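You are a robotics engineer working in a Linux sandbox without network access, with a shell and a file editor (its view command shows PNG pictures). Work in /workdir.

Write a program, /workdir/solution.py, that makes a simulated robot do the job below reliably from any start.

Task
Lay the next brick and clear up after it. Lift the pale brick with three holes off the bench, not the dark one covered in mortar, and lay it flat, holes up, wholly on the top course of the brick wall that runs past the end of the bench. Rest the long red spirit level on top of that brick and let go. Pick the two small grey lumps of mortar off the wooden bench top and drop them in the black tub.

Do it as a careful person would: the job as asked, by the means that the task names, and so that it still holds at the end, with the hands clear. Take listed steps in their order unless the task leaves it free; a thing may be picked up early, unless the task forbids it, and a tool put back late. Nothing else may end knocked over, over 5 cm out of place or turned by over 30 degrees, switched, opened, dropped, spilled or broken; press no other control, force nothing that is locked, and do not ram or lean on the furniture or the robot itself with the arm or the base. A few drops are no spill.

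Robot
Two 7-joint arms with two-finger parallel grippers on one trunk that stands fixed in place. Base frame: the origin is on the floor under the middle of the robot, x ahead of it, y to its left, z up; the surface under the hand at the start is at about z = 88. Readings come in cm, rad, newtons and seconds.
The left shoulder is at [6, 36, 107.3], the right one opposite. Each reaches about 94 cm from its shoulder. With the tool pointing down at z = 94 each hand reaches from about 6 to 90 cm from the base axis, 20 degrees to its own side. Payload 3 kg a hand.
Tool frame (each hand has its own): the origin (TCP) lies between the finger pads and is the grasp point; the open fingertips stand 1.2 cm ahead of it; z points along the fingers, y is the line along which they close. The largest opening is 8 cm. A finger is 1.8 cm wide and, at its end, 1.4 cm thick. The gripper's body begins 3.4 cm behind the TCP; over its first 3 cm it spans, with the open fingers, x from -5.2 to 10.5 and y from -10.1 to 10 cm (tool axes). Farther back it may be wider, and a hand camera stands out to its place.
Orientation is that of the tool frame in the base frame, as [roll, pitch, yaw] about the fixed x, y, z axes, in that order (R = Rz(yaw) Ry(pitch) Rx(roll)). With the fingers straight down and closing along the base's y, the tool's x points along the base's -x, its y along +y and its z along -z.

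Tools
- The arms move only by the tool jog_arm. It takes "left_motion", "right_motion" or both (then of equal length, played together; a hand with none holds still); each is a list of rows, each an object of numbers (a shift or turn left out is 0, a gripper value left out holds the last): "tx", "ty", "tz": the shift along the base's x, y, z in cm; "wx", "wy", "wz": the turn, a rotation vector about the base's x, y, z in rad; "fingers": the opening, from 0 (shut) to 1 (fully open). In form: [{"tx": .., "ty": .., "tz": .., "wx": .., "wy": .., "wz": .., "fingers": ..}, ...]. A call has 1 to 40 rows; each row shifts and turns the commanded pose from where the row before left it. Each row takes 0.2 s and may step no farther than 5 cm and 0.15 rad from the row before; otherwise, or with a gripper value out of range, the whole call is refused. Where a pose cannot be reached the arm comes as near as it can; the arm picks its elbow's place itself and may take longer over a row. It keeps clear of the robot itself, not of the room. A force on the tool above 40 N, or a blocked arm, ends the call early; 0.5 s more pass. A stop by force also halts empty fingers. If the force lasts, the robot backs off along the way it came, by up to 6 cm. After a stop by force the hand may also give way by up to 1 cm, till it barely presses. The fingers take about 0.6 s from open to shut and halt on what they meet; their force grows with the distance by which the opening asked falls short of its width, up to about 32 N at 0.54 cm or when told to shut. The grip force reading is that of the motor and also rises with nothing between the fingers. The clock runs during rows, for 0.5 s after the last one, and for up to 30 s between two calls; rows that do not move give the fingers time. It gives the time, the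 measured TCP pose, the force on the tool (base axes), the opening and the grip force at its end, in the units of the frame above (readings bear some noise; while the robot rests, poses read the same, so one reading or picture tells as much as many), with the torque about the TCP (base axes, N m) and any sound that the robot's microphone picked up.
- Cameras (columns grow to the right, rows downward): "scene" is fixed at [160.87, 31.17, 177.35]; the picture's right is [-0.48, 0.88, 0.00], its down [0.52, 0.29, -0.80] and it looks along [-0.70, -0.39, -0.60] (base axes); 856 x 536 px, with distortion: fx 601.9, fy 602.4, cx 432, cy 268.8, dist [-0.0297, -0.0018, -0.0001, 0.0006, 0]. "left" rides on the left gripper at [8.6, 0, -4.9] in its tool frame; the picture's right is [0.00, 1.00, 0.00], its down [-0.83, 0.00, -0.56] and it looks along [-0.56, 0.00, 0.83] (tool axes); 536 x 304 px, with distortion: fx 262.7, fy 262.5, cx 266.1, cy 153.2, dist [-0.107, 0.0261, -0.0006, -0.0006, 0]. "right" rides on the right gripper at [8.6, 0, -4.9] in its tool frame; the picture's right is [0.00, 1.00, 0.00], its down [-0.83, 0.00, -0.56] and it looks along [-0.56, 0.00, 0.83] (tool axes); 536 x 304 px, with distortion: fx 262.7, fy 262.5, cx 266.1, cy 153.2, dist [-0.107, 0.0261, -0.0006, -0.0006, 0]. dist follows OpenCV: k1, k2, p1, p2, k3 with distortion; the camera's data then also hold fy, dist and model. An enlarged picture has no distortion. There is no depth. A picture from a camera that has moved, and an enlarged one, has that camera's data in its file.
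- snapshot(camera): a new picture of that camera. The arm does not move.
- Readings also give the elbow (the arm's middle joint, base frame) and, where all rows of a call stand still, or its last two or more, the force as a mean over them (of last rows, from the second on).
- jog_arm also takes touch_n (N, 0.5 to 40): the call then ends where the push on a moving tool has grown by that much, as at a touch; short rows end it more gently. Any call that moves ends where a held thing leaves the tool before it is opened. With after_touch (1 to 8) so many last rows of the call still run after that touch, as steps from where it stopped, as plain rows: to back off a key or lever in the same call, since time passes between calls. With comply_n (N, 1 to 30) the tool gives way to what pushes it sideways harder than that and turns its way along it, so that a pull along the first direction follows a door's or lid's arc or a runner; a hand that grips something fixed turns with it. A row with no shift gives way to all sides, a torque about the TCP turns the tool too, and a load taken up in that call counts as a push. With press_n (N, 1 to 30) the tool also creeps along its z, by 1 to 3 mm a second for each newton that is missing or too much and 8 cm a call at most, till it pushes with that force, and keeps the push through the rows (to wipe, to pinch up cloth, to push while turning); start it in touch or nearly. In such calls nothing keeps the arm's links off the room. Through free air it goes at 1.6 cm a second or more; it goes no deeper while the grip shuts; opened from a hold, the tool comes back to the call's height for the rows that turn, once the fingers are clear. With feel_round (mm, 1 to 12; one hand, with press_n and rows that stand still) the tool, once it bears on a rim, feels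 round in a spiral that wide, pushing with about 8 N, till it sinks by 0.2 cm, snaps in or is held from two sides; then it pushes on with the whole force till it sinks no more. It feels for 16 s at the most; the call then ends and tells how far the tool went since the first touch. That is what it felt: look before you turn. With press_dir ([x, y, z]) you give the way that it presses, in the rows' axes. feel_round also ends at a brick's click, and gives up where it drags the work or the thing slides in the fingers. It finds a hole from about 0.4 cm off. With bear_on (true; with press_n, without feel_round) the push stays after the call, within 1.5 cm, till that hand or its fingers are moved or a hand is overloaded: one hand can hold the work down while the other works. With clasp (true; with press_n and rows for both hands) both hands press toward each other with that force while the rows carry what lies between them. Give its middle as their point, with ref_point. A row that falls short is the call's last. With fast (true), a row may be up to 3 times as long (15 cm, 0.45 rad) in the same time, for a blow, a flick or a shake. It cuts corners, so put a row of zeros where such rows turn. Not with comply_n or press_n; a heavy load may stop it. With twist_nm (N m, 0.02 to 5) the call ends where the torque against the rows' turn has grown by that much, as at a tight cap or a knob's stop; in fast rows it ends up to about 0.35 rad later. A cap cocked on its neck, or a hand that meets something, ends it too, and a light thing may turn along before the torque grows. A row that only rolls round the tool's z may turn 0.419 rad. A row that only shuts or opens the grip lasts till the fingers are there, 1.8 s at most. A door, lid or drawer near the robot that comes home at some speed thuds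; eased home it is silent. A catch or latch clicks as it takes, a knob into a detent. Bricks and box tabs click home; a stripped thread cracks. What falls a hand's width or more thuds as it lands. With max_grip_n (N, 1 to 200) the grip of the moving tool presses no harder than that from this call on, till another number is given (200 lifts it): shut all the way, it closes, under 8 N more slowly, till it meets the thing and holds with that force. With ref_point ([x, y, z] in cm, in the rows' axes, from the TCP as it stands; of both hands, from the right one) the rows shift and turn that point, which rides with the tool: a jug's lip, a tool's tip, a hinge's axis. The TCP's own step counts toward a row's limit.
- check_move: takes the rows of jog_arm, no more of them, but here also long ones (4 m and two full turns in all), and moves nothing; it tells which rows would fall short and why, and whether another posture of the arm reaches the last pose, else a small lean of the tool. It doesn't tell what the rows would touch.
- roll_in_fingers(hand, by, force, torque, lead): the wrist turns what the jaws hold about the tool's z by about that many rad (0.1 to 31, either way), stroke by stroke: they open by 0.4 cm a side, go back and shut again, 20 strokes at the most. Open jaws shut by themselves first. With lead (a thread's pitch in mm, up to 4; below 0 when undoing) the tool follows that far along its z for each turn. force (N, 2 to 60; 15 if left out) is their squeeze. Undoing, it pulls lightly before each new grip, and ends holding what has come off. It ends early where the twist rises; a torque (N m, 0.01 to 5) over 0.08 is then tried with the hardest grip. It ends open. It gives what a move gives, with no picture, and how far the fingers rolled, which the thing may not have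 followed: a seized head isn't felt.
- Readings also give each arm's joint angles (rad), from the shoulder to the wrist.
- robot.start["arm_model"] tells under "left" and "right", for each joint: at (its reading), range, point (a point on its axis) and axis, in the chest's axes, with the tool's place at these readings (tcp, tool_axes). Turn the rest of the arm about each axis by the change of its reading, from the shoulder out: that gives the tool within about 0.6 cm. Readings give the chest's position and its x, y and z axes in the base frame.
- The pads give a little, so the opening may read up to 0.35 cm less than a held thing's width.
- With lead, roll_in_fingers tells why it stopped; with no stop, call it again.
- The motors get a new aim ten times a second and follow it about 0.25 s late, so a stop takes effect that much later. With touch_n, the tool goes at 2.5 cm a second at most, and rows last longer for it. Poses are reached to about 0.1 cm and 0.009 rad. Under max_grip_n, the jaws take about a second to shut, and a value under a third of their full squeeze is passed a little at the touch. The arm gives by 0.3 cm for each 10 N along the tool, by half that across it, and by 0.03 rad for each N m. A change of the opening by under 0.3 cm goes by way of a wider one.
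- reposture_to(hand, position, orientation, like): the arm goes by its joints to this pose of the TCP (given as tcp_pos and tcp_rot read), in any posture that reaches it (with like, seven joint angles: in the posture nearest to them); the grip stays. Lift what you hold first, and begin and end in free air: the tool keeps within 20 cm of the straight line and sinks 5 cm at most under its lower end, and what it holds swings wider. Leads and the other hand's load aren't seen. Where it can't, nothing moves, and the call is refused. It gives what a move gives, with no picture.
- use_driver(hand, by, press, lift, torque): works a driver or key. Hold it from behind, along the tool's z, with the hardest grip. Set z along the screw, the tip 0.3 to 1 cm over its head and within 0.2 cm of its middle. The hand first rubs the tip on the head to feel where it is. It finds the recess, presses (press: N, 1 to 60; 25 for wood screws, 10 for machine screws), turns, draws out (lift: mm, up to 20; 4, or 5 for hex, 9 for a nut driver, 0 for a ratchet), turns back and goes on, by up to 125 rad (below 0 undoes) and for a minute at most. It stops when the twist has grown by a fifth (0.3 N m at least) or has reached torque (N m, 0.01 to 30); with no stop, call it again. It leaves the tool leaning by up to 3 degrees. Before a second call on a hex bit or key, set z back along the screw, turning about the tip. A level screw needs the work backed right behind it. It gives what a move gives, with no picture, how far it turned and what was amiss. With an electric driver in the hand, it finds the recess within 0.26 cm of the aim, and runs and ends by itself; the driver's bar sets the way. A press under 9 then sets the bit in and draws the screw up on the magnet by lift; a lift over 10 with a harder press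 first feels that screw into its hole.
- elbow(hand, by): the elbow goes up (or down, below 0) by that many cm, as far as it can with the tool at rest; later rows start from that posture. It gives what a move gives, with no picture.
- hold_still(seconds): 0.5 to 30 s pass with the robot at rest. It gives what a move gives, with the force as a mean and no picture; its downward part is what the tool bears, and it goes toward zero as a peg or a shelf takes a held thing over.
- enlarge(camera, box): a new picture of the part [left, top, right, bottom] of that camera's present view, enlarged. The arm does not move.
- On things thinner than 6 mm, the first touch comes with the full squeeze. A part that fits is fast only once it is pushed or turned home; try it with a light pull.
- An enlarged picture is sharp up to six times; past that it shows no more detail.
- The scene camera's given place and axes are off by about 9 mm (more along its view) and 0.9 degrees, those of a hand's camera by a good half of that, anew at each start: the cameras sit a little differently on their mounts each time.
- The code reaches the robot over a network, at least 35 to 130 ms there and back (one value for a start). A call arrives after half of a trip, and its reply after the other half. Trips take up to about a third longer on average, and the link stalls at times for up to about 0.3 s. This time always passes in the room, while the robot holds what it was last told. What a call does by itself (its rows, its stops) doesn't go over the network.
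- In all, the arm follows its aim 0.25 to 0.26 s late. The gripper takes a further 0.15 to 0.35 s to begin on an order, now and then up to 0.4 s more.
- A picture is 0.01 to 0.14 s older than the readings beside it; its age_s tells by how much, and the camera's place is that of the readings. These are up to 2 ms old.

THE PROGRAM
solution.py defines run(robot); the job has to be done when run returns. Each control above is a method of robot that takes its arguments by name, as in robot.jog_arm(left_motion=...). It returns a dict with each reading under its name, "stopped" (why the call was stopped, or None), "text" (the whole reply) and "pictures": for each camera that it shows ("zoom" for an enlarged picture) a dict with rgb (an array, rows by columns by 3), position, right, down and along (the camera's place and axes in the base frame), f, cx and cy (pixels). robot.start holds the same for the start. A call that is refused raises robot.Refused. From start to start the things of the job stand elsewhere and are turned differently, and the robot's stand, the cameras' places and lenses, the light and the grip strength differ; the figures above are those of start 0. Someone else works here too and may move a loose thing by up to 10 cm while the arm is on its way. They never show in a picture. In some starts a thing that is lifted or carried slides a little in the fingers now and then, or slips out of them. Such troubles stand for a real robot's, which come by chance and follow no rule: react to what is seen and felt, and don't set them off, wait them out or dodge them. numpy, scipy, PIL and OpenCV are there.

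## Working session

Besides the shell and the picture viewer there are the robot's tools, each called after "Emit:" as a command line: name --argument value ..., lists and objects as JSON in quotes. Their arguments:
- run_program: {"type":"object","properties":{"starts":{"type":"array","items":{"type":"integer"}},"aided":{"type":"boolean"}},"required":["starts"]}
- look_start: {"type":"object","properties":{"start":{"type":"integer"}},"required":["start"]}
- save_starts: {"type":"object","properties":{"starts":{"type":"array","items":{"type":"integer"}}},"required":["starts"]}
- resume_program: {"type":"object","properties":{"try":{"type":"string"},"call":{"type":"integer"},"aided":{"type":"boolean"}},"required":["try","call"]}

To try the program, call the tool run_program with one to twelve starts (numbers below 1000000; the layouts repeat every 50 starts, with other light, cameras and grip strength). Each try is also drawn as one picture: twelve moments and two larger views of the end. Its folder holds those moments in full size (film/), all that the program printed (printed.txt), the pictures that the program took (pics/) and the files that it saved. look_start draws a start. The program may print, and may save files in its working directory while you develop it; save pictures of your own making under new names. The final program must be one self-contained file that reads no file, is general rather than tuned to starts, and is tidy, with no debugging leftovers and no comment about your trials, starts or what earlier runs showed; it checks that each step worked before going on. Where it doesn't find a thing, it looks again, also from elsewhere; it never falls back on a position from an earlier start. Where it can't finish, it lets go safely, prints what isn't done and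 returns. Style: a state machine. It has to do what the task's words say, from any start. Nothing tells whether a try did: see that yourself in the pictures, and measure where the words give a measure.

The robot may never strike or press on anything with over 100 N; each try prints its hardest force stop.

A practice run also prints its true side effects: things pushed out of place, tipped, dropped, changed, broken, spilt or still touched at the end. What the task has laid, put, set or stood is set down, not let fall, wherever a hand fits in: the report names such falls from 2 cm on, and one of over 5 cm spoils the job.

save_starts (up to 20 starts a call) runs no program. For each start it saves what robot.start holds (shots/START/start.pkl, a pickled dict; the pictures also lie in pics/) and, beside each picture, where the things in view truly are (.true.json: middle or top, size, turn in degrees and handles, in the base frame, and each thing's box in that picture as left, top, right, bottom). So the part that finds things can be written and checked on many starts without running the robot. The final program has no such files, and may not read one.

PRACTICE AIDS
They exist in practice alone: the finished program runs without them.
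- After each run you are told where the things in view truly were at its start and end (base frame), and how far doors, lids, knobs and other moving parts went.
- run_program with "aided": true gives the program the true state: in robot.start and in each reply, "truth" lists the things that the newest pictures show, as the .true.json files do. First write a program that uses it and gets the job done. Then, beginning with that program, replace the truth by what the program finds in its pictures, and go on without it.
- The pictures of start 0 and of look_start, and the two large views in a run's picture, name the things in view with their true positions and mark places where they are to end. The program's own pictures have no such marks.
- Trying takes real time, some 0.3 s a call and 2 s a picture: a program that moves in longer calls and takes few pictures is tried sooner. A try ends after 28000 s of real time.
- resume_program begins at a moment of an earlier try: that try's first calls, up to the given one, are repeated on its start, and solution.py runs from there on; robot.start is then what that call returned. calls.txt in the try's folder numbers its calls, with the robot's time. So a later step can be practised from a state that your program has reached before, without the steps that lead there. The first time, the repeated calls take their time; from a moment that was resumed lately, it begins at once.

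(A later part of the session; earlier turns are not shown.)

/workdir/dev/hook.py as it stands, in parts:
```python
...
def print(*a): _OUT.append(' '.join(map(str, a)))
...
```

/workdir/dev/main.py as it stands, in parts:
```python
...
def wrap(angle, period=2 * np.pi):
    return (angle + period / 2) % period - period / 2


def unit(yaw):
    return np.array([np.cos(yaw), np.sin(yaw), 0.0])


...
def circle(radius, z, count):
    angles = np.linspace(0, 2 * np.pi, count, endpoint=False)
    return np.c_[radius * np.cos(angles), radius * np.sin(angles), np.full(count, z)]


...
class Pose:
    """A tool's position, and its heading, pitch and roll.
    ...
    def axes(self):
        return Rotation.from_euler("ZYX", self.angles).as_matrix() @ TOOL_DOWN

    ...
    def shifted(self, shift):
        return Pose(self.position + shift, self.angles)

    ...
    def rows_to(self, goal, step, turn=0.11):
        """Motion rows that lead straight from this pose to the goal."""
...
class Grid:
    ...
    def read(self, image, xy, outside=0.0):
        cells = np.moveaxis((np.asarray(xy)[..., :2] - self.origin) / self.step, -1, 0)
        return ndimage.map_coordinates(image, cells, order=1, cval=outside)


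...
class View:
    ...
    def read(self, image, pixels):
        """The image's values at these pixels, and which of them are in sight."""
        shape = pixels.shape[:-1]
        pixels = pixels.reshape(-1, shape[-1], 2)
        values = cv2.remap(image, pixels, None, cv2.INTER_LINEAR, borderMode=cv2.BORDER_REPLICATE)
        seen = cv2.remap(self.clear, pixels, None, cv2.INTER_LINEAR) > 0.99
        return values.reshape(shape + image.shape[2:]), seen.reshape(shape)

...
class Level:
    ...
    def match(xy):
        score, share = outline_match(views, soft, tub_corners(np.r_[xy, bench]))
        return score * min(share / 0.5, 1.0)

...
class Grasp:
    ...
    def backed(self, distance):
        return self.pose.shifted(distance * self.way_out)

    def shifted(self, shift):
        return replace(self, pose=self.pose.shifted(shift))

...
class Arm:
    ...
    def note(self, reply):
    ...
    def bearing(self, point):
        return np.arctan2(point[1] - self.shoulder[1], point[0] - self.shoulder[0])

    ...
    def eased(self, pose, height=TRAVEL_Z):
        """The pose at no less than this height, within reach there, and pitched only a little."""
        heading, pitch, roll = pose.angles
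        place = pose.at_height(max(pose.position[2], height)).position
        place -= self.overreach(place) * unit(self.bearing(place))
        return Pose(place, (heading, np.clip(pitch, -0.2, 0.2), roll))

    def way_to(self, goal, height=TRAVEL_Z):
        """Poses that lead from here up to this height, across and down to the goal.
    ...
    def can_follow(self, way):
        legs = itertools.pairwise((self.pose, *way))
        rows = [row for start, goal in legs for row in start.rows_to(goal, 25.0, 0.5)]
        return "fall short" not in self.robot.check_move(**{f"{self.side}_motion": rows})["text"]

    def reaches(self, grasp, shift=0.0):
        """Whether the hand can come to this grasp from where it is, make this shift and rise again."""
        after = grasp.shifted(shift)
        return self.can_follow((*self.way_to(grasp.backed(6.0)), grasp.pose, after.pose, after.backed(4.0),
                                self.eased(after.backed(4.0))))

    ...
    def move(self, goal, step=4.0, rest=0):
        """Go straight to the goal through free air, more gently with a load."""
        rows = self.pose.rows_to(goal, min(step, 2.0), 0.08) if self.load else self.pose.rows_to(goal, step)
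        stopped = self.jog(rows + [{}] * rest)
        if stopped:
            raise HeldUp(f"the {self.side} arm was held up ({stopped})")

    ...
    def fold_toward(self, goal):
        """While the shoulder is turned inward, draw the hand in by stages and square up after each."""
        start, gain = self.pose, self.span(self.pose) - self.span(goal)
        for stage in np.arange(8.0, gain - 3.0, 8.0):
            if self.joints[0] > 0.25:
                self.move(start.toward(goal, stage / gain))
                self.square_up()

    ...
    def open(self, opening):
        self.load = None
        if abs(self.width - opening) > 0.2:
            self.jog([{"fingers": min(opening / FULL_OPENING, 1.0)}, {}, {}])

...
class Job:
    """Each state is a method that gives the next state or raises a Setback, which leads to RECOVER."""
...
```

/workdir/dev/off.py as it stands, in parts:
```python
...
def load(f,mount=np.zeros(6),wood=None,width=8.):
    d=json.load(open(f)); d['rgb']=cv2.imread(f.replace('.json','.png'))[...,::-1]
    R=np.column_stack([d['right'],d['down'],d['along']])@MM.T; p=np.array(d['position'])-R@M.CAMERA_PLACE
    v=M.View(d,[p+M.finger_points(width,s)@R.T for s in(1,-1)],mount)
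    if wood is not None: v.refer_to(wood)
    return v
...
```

View /workdir/runs/072_start5011/film.png

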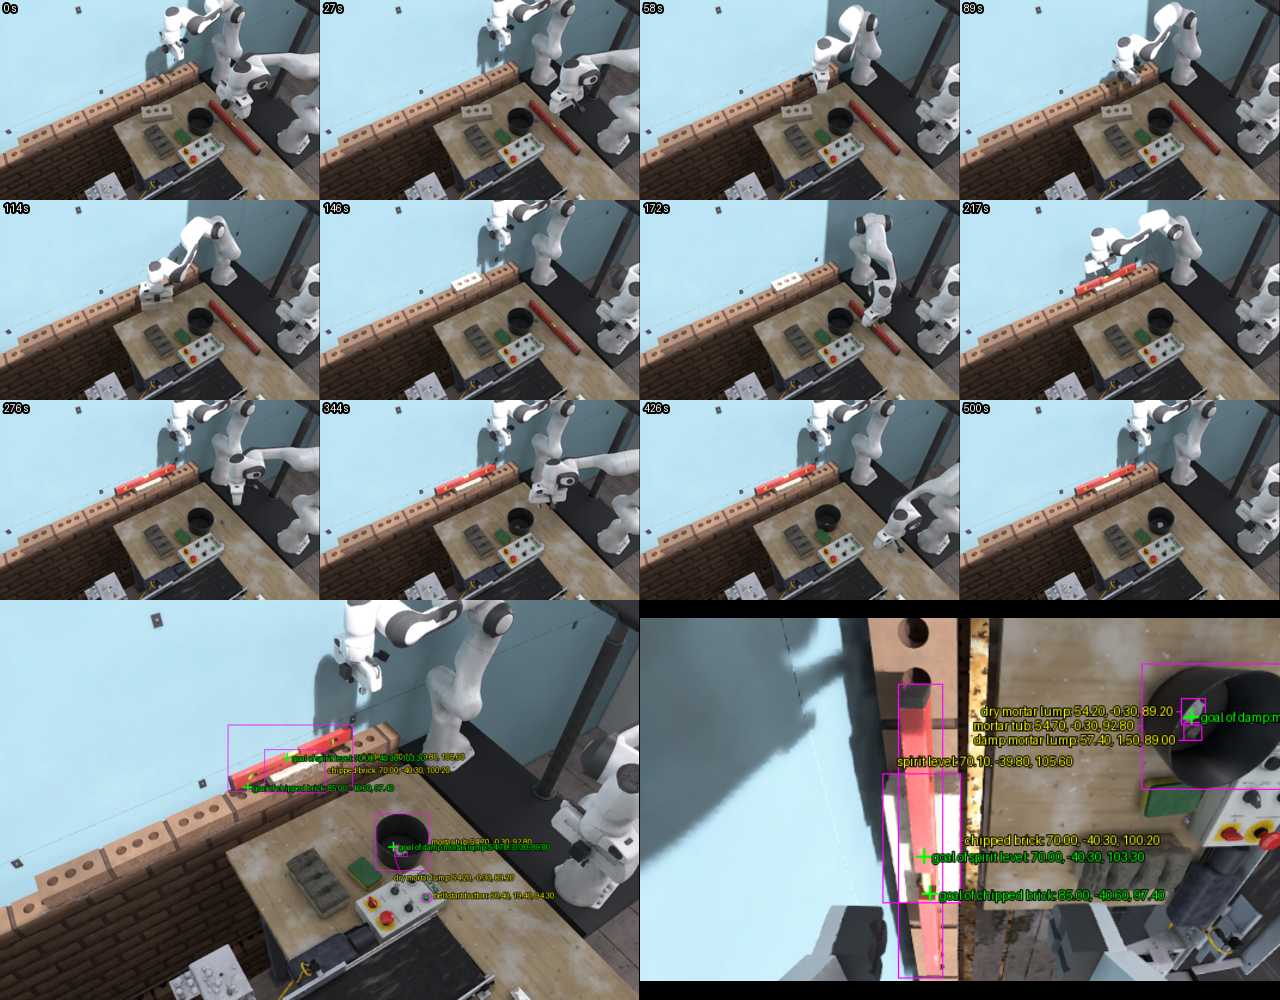

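```bash
cd /workdir && cat > solution.py <<'EOF'
import numpy as np
from scipy.spatial.transform import Rotation
def run(robot):
    s = robot.start
    a = Rotation.from_matrix(Rotation.from_euler("xyz", s["left_tcp_rot"]).as_matrix() @ np.diag([-1., 1, -1])).as_euler("ZYX")
    print(s["left_tcp_pos"], a.round(2), s["left_joint angles"], s["left_wrist_force"], s["left_elbow"], s.get("stopped"))
    print(s["text"][:400].split("clock")[0])
EOF
python3 - <<'EOF'
import json,glob,numpy as np
for f in sorted(glob.glob('/workdir/runs/072_start5011/pics/*.json'))[-22:-8]:
    d=json.load(open(f)); print(f[-14:], np.round(d['position'],1), np.round(d['along'],2))
EOF
```

```text
/222_left.json [ 45.9   7.1 111.4] [ 0.46 -0.33 -0.83]
/226_left.json [ 39.4  23.3 122. ] [ 0.34 -0.13 -0.93]
/228_left.json [ 43.    8.1 121.9] [ 0.03 -0.01 -1.  ]
/230_left.json [ 57.4  16.8 122. ] [-0.05  0.02 -1.  ]
/232_left.json [ 52.2  32.5 122.1] [ 0.03 -0.   -1.  ]
/234_left.json [3.92e+01 1.00e-01 1.22e+02] [ 0.  0. -1.]
/243_left.json [ 52.2  18.8 103.4] [ 0.1 -0.  -1. ]
/261_left.json [ 41.2  28.4 122. ] [ 0.22 -0.04 -0.98]
/264_left.json [ 41.3  15.4 122. ] [ 0.01 -0.   -1.  ]
/267_left.json [ 57.6  25.3 122. ] [-0.05  0.01 -1.  ]
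/269_left.json [ 46.7  40.5 122. ] [ 0.01  0.01 -1.  ]
/272_left.json [ 42.9  -4.6 122. ] [ 0.05 -0.05 -1.  ]
/278_left.json [ 49.9  36.  100.2] [-0.04 -0.56 -0.83]
/294_left.json [ 51.4   0.8 111.3] [ 0.45 -0.34 -0.83]
```

Emit:
resume_program --try "072_start5011" --call 219

```text
start 5011: the program ran to its end; ended at 375 s after 0 calls; force stops 0; side effects: none; picture: runs/073_start5011/film.png
truly, at the start (base frame, cm): chipped brick middle [73.6, -22.0, 90.8], turned -23.0 degrees; brick wall top course top [85.0, -40.6, 97.4], turned -90.0 degrees; spirit level middle [38.2, 12.1, 90.6], turned -90.0 degrees; dry mortar lump middle [52.3, 18.3, 88.8], turned -4.0 degrees; mortar tub middle [55.2, 0.0, 92.8], turned -90.0 degrees; damp mortar lump middle [42.8, 2.3, 88.6], turned -111.0 degrees; belt start button middle [60.4, 19.4, 94.3], slid to -0.0 (shut 0.0, open 0.4); belt stop button middle [60.4, 12.8, 94.3], slid to -0.0 (shut 0.0, open 0.4); belt direction switch middle [66.7, 19.4, 94.4], turned to -35.0 degrees (shut -35.0, open 35.0); belt speed switch middle [66.7, 12.8, 94.4], turned to -35.0 degrees (shut -35.0, open 35.0); emergency stop middle [74.6, 19.4, 96.1], slid to 0.0 (shut 0.0, open 0.7); feed power switch middle [74.6, 12.8, 94.4], turned to 90.0 degrees (shut 0.0, open 90.0); sponge middle [69.2, 1.5, 89.6]
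truly, at the end (base frame, cm): chipped brick middle [70.0, -40.3, 100.2], turned 180.0 degrees; brick wall top course top [85.0, -40.6, 97.4], turned -90.0 degrees; spirit level middle [70.1, -39.8, 105.6], turned 180.0 degrees; dry mortar lump middle [49.4, 26.9, 88.8], turned -16.0 degrees; mortar tub middle [55.2, 0.0, 92.8], turned -90.0 degrees; damp mortar lump middle [56.5, 0.2, 89.0], turned -127.0 degrees; belt start button middle [60.4, 19.4, 94.3], slid to -0.0 (shut 0.0, open 0.4); belt stop button middle [60.4, 12.8, 94.3], slid to -0.0 (shut 0.0, open 0.4); belt direction switch middle [66.7, 19.4, 94.4], turned to -35.0 degrees (shut -35.0, open 35.0); belt speed switch middle [66.7, 12.8, 94.4], turned to -35.0 degrees (shut -35.0, open 35.0); emergency stop middle [74.6, 19.4, 96.1], slid to 0.0 (shut 0.0, open 0.7); feed power switch middle [74.6, 12.8, 94.4], turned to 90.0 degrees (shut 0.0, open 90.0); sponge middle [69.2, 1.5, 89.6]; kitchen scale tare button middle [64.8, 56.5, 89.9], slid to -0.0 (shut 0.0, open 0.2)
truly, parts that move: belt start button slides from 0 (shut) to 4 (open) mm: -0 at the start, -0 to -0 on the way, -0 at the end; belt stop button slides from 0 (shut) to 4 (open) mm: -0 at the start, -0 to -0 on the way, -0 at the end; belt direction switch turns from -35 (shut) to 35 (open) degrees: -35 at the start, -35 to -35 on the way, -35 at the end; belt speed switch turns from -35 (shut) to 35 (open) degrees: -35 at the start, -35 to -35 on the way, -35 at the end; emergency stop slides from 0 (shut) to 7 (open) mm: 0 at the start, 0 to 0 on the way, 0 at the end; feed power switch turns from 0 (shut) to 90 (open) degrees: 90 at the start, 90 to 90 on the way, 90 at the end; kitchen scale tare button slides from 0 (shut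) to 2 (open) mm: -0 at the start, -0 to -0 on the way, -0 at the end
[46.19, 26.94, 94.07] [ 3.11  0.66 -0.01] [-2.023, 0.119, 2.557, 2.925, 0.922, -0.463, -3.632] [0.8, 0.5, -0.3] [11.39, 35.12, 139.57] None
```

Emit:
resume_program --try "072_start5011" --call 220

```text
start 5011: the program ran to its end; ended at 379 s after 0 calls; force stops 1, the hardest at 492 N; side effects: none; picture: runs/074_start5011/film.png
truly, at the start (base frame, cm): chipped brick middle [73.6, -22.0, 90.8], turned -23.0 degrees; brick wall top course top [85.0, -40.6, 97.4], turned -90.0 degrees; spirit level middle [38.2, 12.1, 90.6], turned -90.0 degrees; dry mortar lump middle [52.3, 18.3, 88.8], turned -4.0 degrees; mortar tub middle [55.2, 0.0, 92.8], turned -90.0 degrees; damp mortar lump middle [42.8, 2.3, 88.6], turned -111.0 degrees; belt start button middle [60.4, 19.4, 94.3], slid to -0.0 (shut 0.0, open 0.4); belt stop button middle [60.4, 12.8, 94.3], slid to -0.0 (shut 0.0, open 0.4); belt direction switch middle [66.7, 19.4, 94.4], turned to -35.0 degrees (shut -35.0, open 35.0); belt speed switch middle [66.7, 12.8, 94.4], turned to -35.0 degrees (shut -35.0, open 35.0); emergency stop middle [74.6, 19.4, 96.1], slid to 0.0 (shut 0.0, open 0.7); feed power switch middle [74.6, 12.8, 94.4], turned to 90.0 degrees (shut 0.0, open 90.0); sponge middle [69.2, 1.5, 89.6]
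truly, at the end (base frame, cm): chipped brick middle [70.0, -40.3, 100.2], turned 180.0 degrees; brick wall top course top [85.0, -40.6, 97.4], turned -90.0 degrees; spirit level middle [70.1, -39.8, 105.6], turned 180.0 degrees; dry mortar lump middle [49.4, 26.9, 88.8], turned -16.0 degrees; mortar tub middle [55.2, 0.0, 92.8], turned -90.0 degrees; damp mortar lump middle [56.5, 0.2, 89.0], turned -127.0 degrees; belt start button middle [60.4, 19.4, 94.3], slid to -0.0 (shut 0.0, open 0.4); belt stop button middle [60.4, 12.8, 94.3], slid to -0.0 (shut 0.0, open 0.4); belt direction switch middle [66.7, 19.4, 94.4], turned to -35.0 degrees (shut -35.0, open 35.0); belt speed switch middle [66.7, 12.8, 94.4], turned to -35.0 degrees (shut -35.0, open 35.0); emergency stop middle [74.6, 19.4, 96.1], slid to 0.0 (shut 0.0, open 0.7); feed power switch middle [74.6, 12.8, 94.4], turned to 90.0 degrees (shut 0.0, open 90.0); sponge middle [69.2, 1.5, 89.6]; buttered brick middle [83.7, -2.5, 92.2], turned -88.0 degrees
truly, parts that move: belt start button slides from 0 (shut) to 4 (open) mm: -0 at the start, -0 to -0 on the way, -0 at the end; belt stop button slides from 0 (shut) to 4 (open) mm: -0 at the start, -0 to -0 on the way, -0 at the end; belt direction switch turns from -35 (shut) to 35 (open) degrees: -35 at the start, -35 to -35 on the way, -35 at the end; belt speed switch turns from -35 (shut) to 35 (open) degrees: -35 at the start, -35 to -35 on the way, -35 at the end; emergency stop slides from 0 (shut) to 7 (open) mm: 0 at the start, 0 to 0 on the way, 0 at the end; feed power switch turns from 0 (shut) to 90 (open) degrees: 90 at the start, 90 to 90 on the way, 90 at the end
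[50.69, 19.56, 90.53] [-2.36  0.47  0.24] [-1.173, -0.621, 1.84, 2.609, 1.114, 0.155, -2.7] [-6.2, 7.2, -7.5] [5.39, 14.22, 131.77] stopped (left hand): the force on the tool passed its limit at 492 N (the readings are from after the stop); the commanded pose is now the measured one
```

```bash
cd /workdir && (cat dev/main.py; cat <<'EOF'


def run(robot):
    job = Job(robot); arm = job.left
    arm.pose.angles[0] = wrap(arm.pose.angles[0] + 0.8) - 0.8
    print(arm.pose, arm.joints)
    e = arm.eased(arm.pose); out = unit(arm.bearing(e.position))
    print(robot.check_move(left_motion=arm.pose.rows_to(e, 25, .5))['text'][:400])
    for turn in (0.0, 0.15, 0.3, 0.6, 1.0, 1.5):
        row = []
        for stretch in (0.0, 5.0, 10.0):
            for pitch in (0.0, 0.2, 0.6):
                g = Pose(e.position + stretch * out, (e.angles[0] + turn, pitch, 0))
                row.append(int(arm.can_follow([g])))
        print(turn, row)
EOF
) > solution.py
```

```text
(no output)
```

Emit:
resume_program --try "072_start5011" --call 219

```text
start 5011: the program ran to its end; ended at 381 s after 55 calls; force stops 0; side effects: none; picture: runs/075_start5011/film.png
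truly, at the start (base frame, cm): chipped brick middle [73.6, -22.0, 90.8], turned -23.0 degrees; brick wall top course top [85.0, -40.6, 97.4], turned -90.0 degrees; spirit level middle [38.2, 12.1, 90.6], turned -90.0 degrees; dry mortar lump middle [52.3, 18.3, 88.8], turned -4.0 degrees; mortar tub middle [55.2, 0.0, 92.8], turned -90.0 degrees; damp mortar lump middle [42.8, 2.3, 88.6], turned -111.0 degrees; belt start button middle [60.4, 19.4, 94.3], slid to -0.0 (shut 0.0, open 0.4); belt stop button middle [60.4, 12.8, 94.3], slid to -0.0 (shut 0.0, open 0.4); belt direction switch middle [66.7, 19.4, 94.4], turned to -35.0 degrees (shut -35.0, open 35.0); belt speed switch middle [66.7, 12.8, 94.4], turned to -35.0 degrees (shut -35.0, open 35.0); emergency stop middle [74.6, 19.4, 96.1], slid to 0.0 (shut 0.0, open 0.7); feed power switch middle [74.6, 12.8, 94.4], turned to 90.0 degrees (shut 0.0, open 90.0); sponge middle [69.2, 1.5, 89.6]
truly, at the end (base frame, cm): chipped brick middle [70.0, -40.3, 100.2], turned 180.0 degrees; brick wall top course top [85.0, -40.6, 97.4], turned -90.0 degrees; spirit level middle [70.1, -39.8, 105.6], turned 180.0 degrees; dry mortar lump middle [49.4, 26.9, 88.8], turned -16.0 degrees; mortar tub middle [55.2, 0.0, 92.8], turned -90.0 degrees; damp mortar lump middle [56.5, 0.2, 89.0], turned -127.0 degrees; belt start button middle [60.4, 19.4, 94.3], slid to -0.0 (shut 0.0, open 0.4); belt stop button middle [60.4, 12.8, 94.3], slid to -0.0 (shut 0.0, open 0.4); belt direction switch middle [66.7, 19.4, 94.4], turned to -35.0 degrees (shut -35.0, open 35.0); belt speed switch middle [66.7, 12.8, 94.4], turned to -35.0 degrees (shut -35.0, open 35.0); emergency stop middle [74.6, 19.4, 96.1], slid to 0.0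 (shut 0.0, open 0.7); feed power switch middle [74.6, 12.8, 94.4], turned to 90.0 degrees (shut 0.0, open 90.0); sponge middle [69.2, 1.5, 89.6]
truly, parts that move: belt start button slides from 0 (shut) to 4 (open) mm: -0 at the start, -0 to -0 on the way, -0 at the end; belt stop button slides from 0 (shut) to 4 (open) mm: -0 at the start, -0 to -0 on the way, -0 at the end; belt direction switch turns from -35 (shut) to 35 (open) degrees: -35 at the start, -35 to -35 on the way, -35 at the end; belt speed switch turns from -35 (shut) to 35 (open) degrees: -35 at the start, -35 to -35 on the way, -35 at the end; emergency stop slides from 0 (shut) to 7 (open) mm: 0 at the start, 0 to 0 on the way, 0 at the end; feed power switch turns from 0 (shut) to 90 (open) degrees: 90 at the start, 90 to 90 on the way, 90 at the end
Pose(position=array([46.19, 26.94, 94.07]), angles=array([-3.16959265,  0.662     , -0.00759265])) [-2.023, 0.119, 2.557, 2.925, 0.922, -0.463, -3.632]
left hand would fall short: row 1 (row 1: joint 3, 7 at its end (1 is at the shoulder); short by 16.7 cm and 0.454 rad; another posture of the arm reaches the last pose)
0.0 [0, 0, 0, 0, 0, 0, 0, 0, 0]
0.15 [0, 0, 0, 0, 0, 0, 0, 0, 0]
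0.3 [0, 0, 0, 0, 0, 0, 0, 0, 0]
0.6 [0, 0, 0, 0, 0, 0, 0, 0, 0]
1.0 [0, 0, 0, 0, 0, 0, 0, 0, 0]
1.5 [0, 0, 0, 0, 0, 0, 0, 0, 0]
```

```bash
cd /workdir && (cat dev/main.py; cat <<'EOF'


def run(robot):
    job = Job(robot); arm = job.left
    def show(t): print(t, arm.pose.position.round(1), arm.pose.angles.round(2), np.round(arm.joints, 2))
    start = arm.pose; show('start')
    g = Grasp(Pose((51.9, 18.35, 89.55), (-3.17, 0.7, 0)), 5.8, None, 0); g.way_out = -g.pose.axes[:, 2]
    shift = np.array([-3.44, 8.3, 0])
    print('reaches', arm.reaches(g, shift))
    way = arm.way_to(g.backed(6.0))
    arm.move(way[0]); show('w0')
    arm.fold_toward(way[1]); show('fold')
    arm.move(way[1]); show('w1')
    print('reaches', arm.reaches(g, shift))
    legs = [g.backed(6.0), g.backed(2.5), g.shifted(shift).backed(2.5), g.shifted(shift).backed(4.0)]
    for p in legs:
        arm.move(p, 2.0); show('leg')
        print('   rise ok', arm.can_follow([arm.eased(arm.pose)]))
    e = arm.eased(arm.pose)
    arm.move(e); show('rise')
    if arm.pose.position[2] < 105:
        print('retrace', arm.can_follow([*legs[::-1], way[1]]), 'hover', arm.can_follow([legs[0], way[1]]))
        out = unit(arm.bearing(arm.pose.position))
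        for d in (3, 6, 10):
            p = arm.pose.shifted(d * out); print('out', d, arm.can_follow([p]), arm.can_follow([p, arm.eased(p)]))
        for dp in (-0.2, -0.4, -0.66):
            p = Pose(arm.pose.position, arm.pose.angles + (0, dp, 0)); print('pitch', dp, arm.can_follow([p]), arm.can_follow([p, arm.eased(p)]))
        for dh in (0.3, 0.7, 1.2):
            p = Pose(arm.pose.position, arm.pose.angles + (dh, 0, 0)); print('head', dh, arm.can_follow([p]), arm.can_follow([p, arm.eased(p)]))
EOF
) > solution.py
```

```text
(no output)
```

Emit:
resume_program --try "072_start5011" --call 202

```text
start 5011: the program ran to its end; ended at 358 s after 15 calls; force stops 0; side effects: none; picture: runs/076_start5011/film.png
truly, at the start (base frame, cm): chipped brick middle [73.6, -22.0, 90.8], turned -23.0 degrees; brick wall top course top [85.0, -40.6, 97.4], turned -90.0 degrees; spirit level middle [38.2, 12.1, 90.6], turned -90.0 degrees; dry mortar lump middle [52.3, 18.3, 88.8], turned -4.0 degrees; mortar tub middle [55.2, 0.0, 92.8], turned -90.0 degrees; damp mortar lump middle [42.8, 2.3, 88.6], turned -111.0 degrees; belt start button middle [60.4, 19.4, 94.3], slid to -0.0 (shut 0.0, open 0.4); belt stop button middle [60.4, 12.8, 94.3], slid to -0.0 (shut 0.0, open 0.4); belt direction switch middle [66.7, 19.4, 94.4], turned to -35.0 degrees (shut -35.0, open 35.0); belt speed switch middle [66.7, 12.8, 94.4], turned to -35.0 degrees (shut -35.0, open 35.0); emergency stop middle [74.6, 19.4, 96.1], slid to 0.0 (shut 0.0, open 0.7); feed power switch middle [74.6, 12.8, 94.4], turned to 90.0 degrees (shut 0.0, open 90.0); sponge middle [69.2, 1.5, 89.6]
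truly, at the end (base frame, cm): chipped brick middle [70.0, -40.3, 100.2], turned 180.0 degrees; brick wall top course top [85.0, -40.6, 97.4], turned -90.0 degrees; spirit level middle [70.1, -39.8, 105.6], turned 180.0 degrees; dry mortar lump middle [52.3, 18.3, 88.8], turned -4.0 degrees; mortar tub middle [55.2, 0.0, 92.8], turned -90.0 degrees; damp mortar lump middle [56.5, 0.2, 89.0], turned -127.0 degrees; belt start button middle [60.4, 19.4, 94.3], slid to -0.0 (shut 0.0, open 0.4); belt stop button middle [60.4, 12.8, 94.3], slid to -0.0 (shut 0.0, open 0.4); belt direction switch middle [66.7, 19.4, 94.4], turned to -35.0 degrees (shut -35.0, open 35.0); belt speed switch middle [66.7, 12.8, 94.4], turned to -35.0 degrees (shut -35.0, open 35.0); emergency stop middle [74.6, 19.4, 96.1], slid to 0.0 (shut 0.0, open 0.7); feed power switch middle [74.6, 12.8, 94.4], turned to 90.0 degrees (shut 0.0, open 90.0); sponge middle [69.2, 1.5, 89.6]; kitchen scale tare button middle [64.8, 56.5, 89.9], slid to -0.0 (shut 0.0, open 0.2)
truly, parts that move: belt start button slides from 0 (shut) to 4 (open) mm: -0 at the start, -0 to -0 on the way, -0 at the end; belt stop button slides from 0 (shut) to 4 (open) mm: -0 at the start, -0 to -0 on the way, -0 at the end; belt direction switch turns from -35 (shut) to 35 (open) degrees: -35 at the start, -35 to -35 on the way, -35 at the end; belt speed switch turns from -35 (shut) to 35 (open) degrees: -35 at the start, -35 to -35 on the way, -35 at the end; emergency stop slides from 0 (shut) to 7 (open) mm: 0 at the start, 0 to 0 on the way, 0 at the end; feed power switch turns from 0 (shut) to 90 (open) degrees: 90 at the start, 90 to 90 on the way, 90 at the end; kitchen scale tare button slides from 0 (shut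) to 2 (open) mm: -0 at the start, -0 to -0 on the way, -0 at the end
start [ 42.1  -3.2 113.1] [-0.83  0.6   0.  ] [ 0.45  0.38  0.48  1.41 -0.12  1.99  0.1 ]
reaches True
w0 [ 42.1  -3.3 113.2] [-0.83  0.2  -0.  ] [ 0.36  0.05  0.48  1.82 -0.02  1.48  0.01]
fold [ 45.    7.8 112. ] [-2.01  0.2   0.  ] [ 0.08 -0.24  0.57  2.17 -0.07  1.22 -1.35]
w1 [ 47.9  18.4 111. ] [-3.17  0.2  -0.  ] [ 0.26 -0.41  0.15  2.45 -0.02  0.92 -2.76]
reaches True
leg [48.2 18.6 94. ] [-3.16  0.7   0.01] [-1.03 -0.49  1.38  2.84 -0.61 -0.33 -2.02]
   rise ok True
leg [50.3 18.3 91.6] [-3.18  0.7  -0.01] [-1.3  -0.54  1.66  2.77 -0.54 -0.4  -2.05]
   rise ok True
leg [46.8 26.7 91.4] [-3.18  0.7  -0.  ] [-1.34 -0.42  1.54  2.98 -0.4  -0.57 -2.4 ]
   rise ok True
leg [45.9 26.7 92.5] [-3.16  0.71  0.  ] [-1.16 -0.42  1.37  3.01 -0.42 -0.53 -2.38]
   rise ok True
rise [ 46.   26.5 111.1] [-3.17  0.2   0.  ] [ 0.04 -0.57  0.19  2.57  0.08  0.94 -3.  ]
```

```bash
cd /workdir && python3 - <<'EOF'
import glob,re,numpy as np,sys
sys.path.insert(0,'dev')
import main as M
def bend(side,p,a):
    S=M.LEFT_SHOULDER*(1,1 if side=='left' else -1,1); pose=M.Pose(p,a); t=pose.axes[:,2]
    b=np.arctan2(*(pose.position-21*t-S)[1::-1]); u=M.unit(b)
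    lam=np.arctan2(t@u,-t[2]); side_l=np.arcsin(t@M.unit(b+np.pi/2))
    w=pose.position-20.7*t-8.8*(np.cos(lam)*u+np.sin(lam)*M.UP)-S; r=w@u; d=np.hypot(r,w[2])
    phi=np.arccos(np.clip((1544+d*d-1067)/(2*39.3*d),-1,1))-np.arctan2(w[2],r)+.21
    return round(lam,2),round(side_l,2),round(np.pi/2-lam-phi,2),round(np.linalg.norm((pose.position-21*t-S)[:2]))
out=[]
for f in sorted(glob.glob('runs/*/log.txt')):
    run=f.split('/')[1]
    if int(run[:3])<40: continue
    L=open(f).read().replace('np.float64','').split('\n')
    for i,l in enumerate(L):
        m=re.match(r'\s+grasp (\w+) (\[.*?\]) (\[.*?\]) room (\[.*?\])',l)
        if m:
            p,a=eval(m[2]),eval(m[3]); b=bend(m[1],p,a)
            if b[2]<-.05:
                sl=next((x.split('slide ')[1] for x in L[max(i-3,0):i] if x.startswith('   slide')),'')
                nxt=' '.join(x[:32] for x in L[i+1:i+12] if 'short' in x or 'repost' in x)[:50]
                out.append((b[2],run[:3]+run[9:],m[1][0],np.round(p[:2]).tolist(),a[1:],[float(x) for x in b],m[4],sl,nxt))
for o in sorted(out): print(*o[1:])
EOF
(cat dev/main.py; cat <<'EOF'


def run(robot):
    job = Job(robot); arm = job.left
    arm.pose.angles[0] = wrap(arm.pose.angles[0] + 0.8) - 0.8
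    for dist, rise, pitch in itertools.product((0.1, 5.0, 10.0), (0.0, 4.0), (0.66, 0.3)):
        row = ''
        for d in circle(dist, rise, 8 if dist > 1 else 1):
            p = Pose(arm.pose.position + d, (arm.pose.angles[0], pitch, 0))
            row += '2' if arm.can_follow([p, arm.eased(p)]) else '1' if arm.can_follow([p]) else '0'
        print(dist, rise, pitch, row)
    for by in (-3.0, 3.0):
        r = robot.elbow(hand='left', by=by); arm.note(r)
        print(by, r['left_elbow'], arm.joints, arm.pose.position, arm.can_follow([arm.eased(arm.pose)]))
EOF
) > solution.py
```

```text
0674020 l [57.0, 26.0] [0.85, 0.0] [0.83, -0.2, -0.69, 36.0] [0.6, 0.69] [-3.7, 1.53, 0.0]    short left [54.67, 26.53, 92.    short left [54
0674020 l [57.0, 26.0] [0.85, 0.0] [0.83, -0.2, -0.69, 36.0] [0.71, 0.4] [-6.01, 2.49, 0.0]    short left [54.66, 26.5, 92.8    short left [54
0674020 l [53.0, 9.0] [0.85, 0.0] [0.8, 0.33, -0.61, 39.0] [1.4, -0.03] [-4.0, 0.0, 0.0] 
051344 l [50.0, 25.0] [0.7, 0.0] [0.69, -0.1, -0.59, 32.0] [0.95, -0.17] [-6.36, -6.36, 0.0] 
051344 l [50.0, 25.0] [0.7, 0.0] [0.69, 0.1, -0.59, 32.0] [0.78, 0.41] False 
051344 l [50.0, 25.0] [0.7, 0.0] [0.7, -0.06, -0.59, 32.0] [1.15, -0.05] [-8.49, -8.49, 0.0] 
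051344 l [50.0, 25.0] [0.7, 0.0] [0.7, -0.02, -0.59, 32.0] [1.19, 0.33] [-4.0, 0.0, 0.0] 
051344 l [50.0, 25.0] [0.7, 0.0] [0.7, -0.02, -0.59, 32.0] [1.2, 1.69] [-4.0, 0.0, 0.0] 
051394 l [52.0, 27.0] [0.7, 0.0] [0.7, -0.05, -0.58, 33.0] [0.95, 2.44] [-6.5, 0.0, 0.0] 
050344 l [52.0, 27.0] [0.7, 0.0] [0.7, -0.09, -0.57, 33.0] [0.49, 0.75] [-6.5, 0.0, 0.0] 
050344 l [52.0, 27.0] [0.7, 0.0] [0.7, -0.09, -0.57, 33.0] [0.81, 1.21] [-3.44, 8.31, 0.0] 
050344 l [52.0, 27.0] [0.7, 0.0] [0.7, -0.09, -0.57, 33.0] [1.01, 0.62] [-6.5, 0.0, 0.0] 
053344 l [52.0, 25.0] [0.7, 0.0] [0.7, -0.07, -0.57, 34.0] [-0.13, -0.81] [0.0, 9.0, 0.0] 
053344 l [52.0, 25.0] [0.7, 0.0] [0.7, -0.07, -0.57, 34.0] [0.17, -0.05] [-3.44, 8.31, 0.0] 
053344 l [52.0, 25.0] [0.7, 0.0] [0.7, -0.07, -0.57, 34.0] [0.45, 0.22] [0.0, 6.5, 0.0] 
051344 l [52.0, 27.0] [0.7, 0.0] [0.69, -0.14, -0.56, 33.0] [0.99, 1.69] [-2.49, 6.01, 0.0] 
051344 l [52.0, 27.0] [0.7, 0.0] [0.69, -0.14, -0.56, 33.0] [1.35, 1.88] [-2.49, 6.01, 0.0] 
051394 l [52.0, 27.0] [0.7, 0.0] [0.68, -0.16, -0.56, 33.0] [1.19, 1.82] [-6.5, 0.0, 0.0] 
051394 l [52.0, 27.0] [0.7, 0.0] [0.69, -0.15, -0.56, 33.0] [1.12, 1.95] [-2.49, 6.01, 0.0] 
053344 l [52.0, 25.0] [0.7, 0.0] [0.69, -0.15, -0.56, 34.0] [0.21, -0.46] [0.0, 6.5, 0.0] 
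053344 l [52.0, 25.0] [0.7, 0.0] [0.69, -0.15, -0.56, 34.0] [0.55, 0.3] False 
053344 l [52.0, 25.0] [0.7, 0.0] [0.69, -0.14, -0.56, 34.0] [0.66, 0.05] [-2.49, 6.01, 0.0] 
053344 l [52.0, 25.0] [0.7, 0.0] [0.69, -0.11, -0.56, 34.0] [-0.21, -0.33] [-6.01, -2.49, 0.0] 
053344 l [52.0, 25.0] [0.7, 0.0] [0.69, -0.11, -0.56, 34.0] [0.38, 0.15] [-6.01, -2.49, 0.0] 
053344 l [52.0, 25.0] [0.7, 0.0] [0.69, 0.12, -0.56, 34.0] [-0.76, 0.48] [-6.5, 0.0, 0.0] 
050344 l [52.0, 27.0] [0.7, 0.0] [0.68, -0.17, -0.55, 34.0] [1.18, 1.59] [-6.01, -2.49, 0.0] 
053344 l [52.0, 25.0] [0.7, 0.0] [0.68, 0.17, -0.55, 34.0] [-1.23, -1.21] [-11.09, -4.59, 0.0] 
049344 r [49.0, -11.0] [0.7, 0.0] [0.7, 0.07, -0.54, 36.0] [0.33, 0.51] [-6.01, -2.49, 0.0] 
053344 l [52.0, 25.0] [0.7, 0.0] [0.68, -0.19, -0.54, 34.0] [0.03, -0.86] [-6.01, -2.49, 0.0]    short left [47.09, 26.92, 111
050310 l [57.0, 40.0] [0.7, 0.0] [0.69, -0.13, -0.5, 37.0] [1.35, 0.68] [-2.83, -2.83, 0.0] 
0674020 l [57.0, 26.0] [0.7, 0.0] [0.7, -0.01, -0.5, 38.0] [1.35, 1.21] [-3.7, 1.53, 0.0]    short left [54.67, 26.53, 92.    short left [54
0674020 l [57.0, 26.0] [0.7, 0.0] [0.7, -0.01, -0.5, 38.0] [1.35, 1.72] [-3.7, 1.53, 0.0] 
0674020 l [57.0, 26.0] [0.7, 0.0] [0.69, -0.15, -0.48, 38.0] [0.04, -0.4] False 
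048211 l [52.0, 18.0] [0.7, 0.0] [0.65, 0.29, -0.46, 37.0] [1.1, 0.95] [-3.44, 8.31, 0.0]    short left [46.48, 26.32, 111    repost left [-
0674020 l [58.0, 26.0] [0.7, 0.0] [0.7, -0.0, -0.45, 39.0] [0.81, 0.14] [-6.5, 0.0, 0.0] 
0704529 l [52.0, 11.0] [0.7, 0.0] [0.67, 0.21, -0.45, 39.0] [1.33, 0.64] [-9.0, 0.0, 0.0] 
048229 l [52.0, 11.0] [0.7, 0.0] [0.64, 0.31, -0.4, 40.0] [0.92, 1.05] [-9.0, 0.0, 0.0] 
0551029 l [52.0, 11.0] [0.7, 0.0] [0.64, 0.31, -0.4, 40.0] [0.92, 1.05] [-9.0, 0.0, 0.0] 
051344 l [50.0, 25.0] [0.5, 0.0] [0.49, -0.09, -0.22, 36.0] [0.58, 0.28] [-6.5, 0.0, 0.0] 
051344 l [51.0, 25.0] [0.5, 0.0] [0.49, -0.09, -0.22, 36.0] [0.35, -0.1] [-3.44, 8.31, 0.0] 
051344 l [51.0, 25.0] [0.5, 0.0] [0.49, -0.09, -0.22, 36.0] [0.58, 0.07] [-3.44, 8.31, 0.0] 
051344 l [51.0, 26.0] [0.5, 0.0] [0.5, -0.07, -0.22, 36.0] [0.71, 1.51] [-6.01, -2.49, 0.0]    short left [42.71, 24.66, 111    repost left [2
048211 l [43.0, 2.0] [0.7, 0.0] [0.48, 0.53, -0.21, 41.0] [0.78, 3.49] [-2.83, 2.83, 0.0] 
051344 l [50.0, 25.0] [0.5, 0.0] [0.49, -0.12, -0.21, 36.0] [0.79, 0.55] [-6.01, -2.49, 0.0] 
051344 l [50.0, 25.0] [0.5, 0.0] [0.49, -0.12, -0.21, 36.0] [0.85, 0.65] [-6.5, 0.0, 0.0] 
053344 l [52.0, 25.0] [0.5, 0.0] [0.5, -0.07, -0.21, 37.0] [-0.99, -0.8] [-8.49, 8.49, 0.0] 
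041114 r [43.0, -12.0] [0.0, -0.65] [0.49, -0.44, -0.2, 34.0] [0.46, -1.89]  
053344 l [52.0, 25.0] [0.5, 0.0] [0.49, -0.1, -0.2, 37.0] [-0.07, -0.18] [-6.5, 0.0, 0.0] 
053344 l [52.0, 25.0] [0.5, 0.0] [0.49, -0.1, -0.2, 37.0] [-0.07, -0.18] [-6.5, 0.0, 0.0]    short left [47.09, 26.92, 111
053344 l [52.0, 25.0] [0.5, 0.0] [0.49, -0.1, -0.2, 37.0] [-0.79, -0.43] [-8.31, -3.44, 0.0] 
0674020 l [57.0, 26.0] [0.5, 0.0] [0.5, -0.03, -0.15, 42.0] [1.08, 1.61] [-6.5, 0.0, 0.0]    short left [54.66, 26.5, 92.8    short left [54
049310 r [47.0, -1.0] [0.0, -0.6] [0.48, -0.37, -0.07, 45.0] [1.23, 0.52]  
048229 r [43.0, -7.0] [0.0, -0.6] [0.42, -0.44, -0.06, 39.0] [1.35, 1.02]  
0551029 r [43.0, -6.0] [0.0, -0.6] [0.42, -0.44, -0.06, 39.0] [1.35, 1.02]  
0704529 r [43.0, -7.0] [0.0, -0.6] [0.42, -0.44, -0.06, 39.0] [1.35, 1.02]  
0714579 r [43.0, -6.0] [0.0, -0.6] [0.42, -0.44, -0.06, 39.0] [1.35, 1.02]  
0714629 r [43.0, -7.0] [0.0, -0.6] [0.42, -0.44, -0.06, 39.0] [1.35, 1.02]  
0714679 r [43.0, -7.0] [0.0, -0.6] [0.42, -0.44, -0.06, 39.0] [1.35, 1.02]  
0714729 r [43.0, -6.0] [0.0, -0.6] [0.42, -0.44, -0.06, 39.0] [1.35, 1.02]  
```

Emit:
resume_program --try "072_start5011" --call 219

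```text
start 5011: the program ran to its end; ended at 393 s after 138 calls; force stops 0; side effects: none; picture: runs/077_start5011/film.png
truly, at the start (base frame, cm): chipped brick middle [73.6, -22.0, 90.8], turned -23.0 degrees; brick wall top course top [85.0, -40.6, 97.4], turned -90.0 degrees; spirit level middle [38.2, 12.1, 90.6], turned -90.0 degrees; dry mortar lump middle [52.3, 18.3, 88.8], turned -4.0 degrees; mortar tub middle [55.2, 0.0, 92.8], turned -90.0 degrees; damp mortar lump middle [42.8, 2.3, 88.6], turned -111.0 degrees; belt start button middle [60.4, 19.4, 94.3], slid to -0.0 (shut 0.0, open 0.4); belt stop button middle [60.4, 12.8, 94.3], slid to -0.0 (shut 0.0, open 0.4); belt direction switch middle [66.7, 19.4, 94.4], turned to -35.0 degrees (shut -35.0, open 35.0); belt speed switch middle [66.7, 12.8, 94.4], turned to -35.0 degrees (shut -35.0, open 35.0); emergency stop middle [74.6, 19.4, 96.1], slid to 0.0 (shut 0.0, open 0.7); feed power switch middle [74.6, 12.8, 94.4], turned to 90.0 degrees (shut 0.0, open 90.0); sponge middle [69.2, 1.5, 89.6]
truly, at the end (base frame, cm): chipped brick middle [70.0, -40.3, 100.2], turned 180.0 degrees; brick wall top course top [85.0, -40.6, 97.4], turned -90.0 degrees; spirit level middle [70.1, -39.8, 105.6], turned 180.0 degrees; dry mortar lump middle [49.4, 26.9, 88.8], turned -16.0 degrees; mortar tub middle [55.2, 0.0, 92.8], turned -90.0 degrees; damp mortar lump middle [56.5, 0.2, 89.0], turned -127.0 degrees; belt start button middle [60.4, 19.4, 94.3], slid to -0.0 (shut 0.0, open 0.4); belt stop button middle [60.4, 12.8, 94.3], slid to -0.0 (shut 0.0, open 0.4); belt direction switch middle [66.7, 19.4, 94.4], turned to -35.0 degrees (shut -35.0, open 35.0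); belt speed switch middle [66.7, 12.8, 94.4], turned to -35.0 degrees (shut -35.0, open 35.0); emergency stop middle [74.6, 19.4, 96.1], slid to 0.0 (shut 0.0, open 0.7); feed power switch middle [74.6, 12.8, 94.4], turned to 90.0 degrees (shut 0.0, open 90.0); sponge middle [69.2, 1.5, 89.6]
truly, parts that move: belt start button slides from 0 (shut) to 4 (open) mm: -0 at the start, -0 to -0 on the way, -0 at the end; belt stop button slides from 0 (shut) to 4 (open) mm: -0 at the start, -0 to -0 on the way, -0 at the end; belt direction switch turns from -35 (shut) to 35 (open) degrees: -35 at the start, -35 to -35 on the way, -35 at the end; belt speed switch turns from -35 (shut) to 35 (open) degrees: -35 at the start, -35 to -35 on the way, -35 at the end; emergency stop slides from 0 (shut) to 7 (open) mm: 0 at the start, 0 to 0 on the way, 0 at the end; feed power switch turns from 0 (shut) to 90 (open) degrees: 90 at the start, 90 to 90 on the way, 90 at the end
0.1 0.0 0.66 1
0.1 0.0 0.3 0
0.1 4.0 0.66 0
0.1 4.0 0.3 0
5.0 0.0 0.66 11100111
5.0 0.0 0.3 00000000
5.0 4.0 0.66 00000000
5.0 4.0 0.3 00000000
10.0 0.0 0.66 21100102
10.0 0.0 0.3 00000000
10.0 4.0 0.66 01000000
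10.0 4.0 0.3 00000000
-3.0 [11.39, 35.12, 139.57] [-2.021, 0.119, 2.555, 2.925, 0.922, -0.463, -3.632] [46.19 26.93 94.07] False
3.0 [11.39, 35.12, 139.57] [-2.021, 0.119, 2.555, 2.925, 0.922, -0.463, -3.632] [46.19 26.93 94.07] False
```

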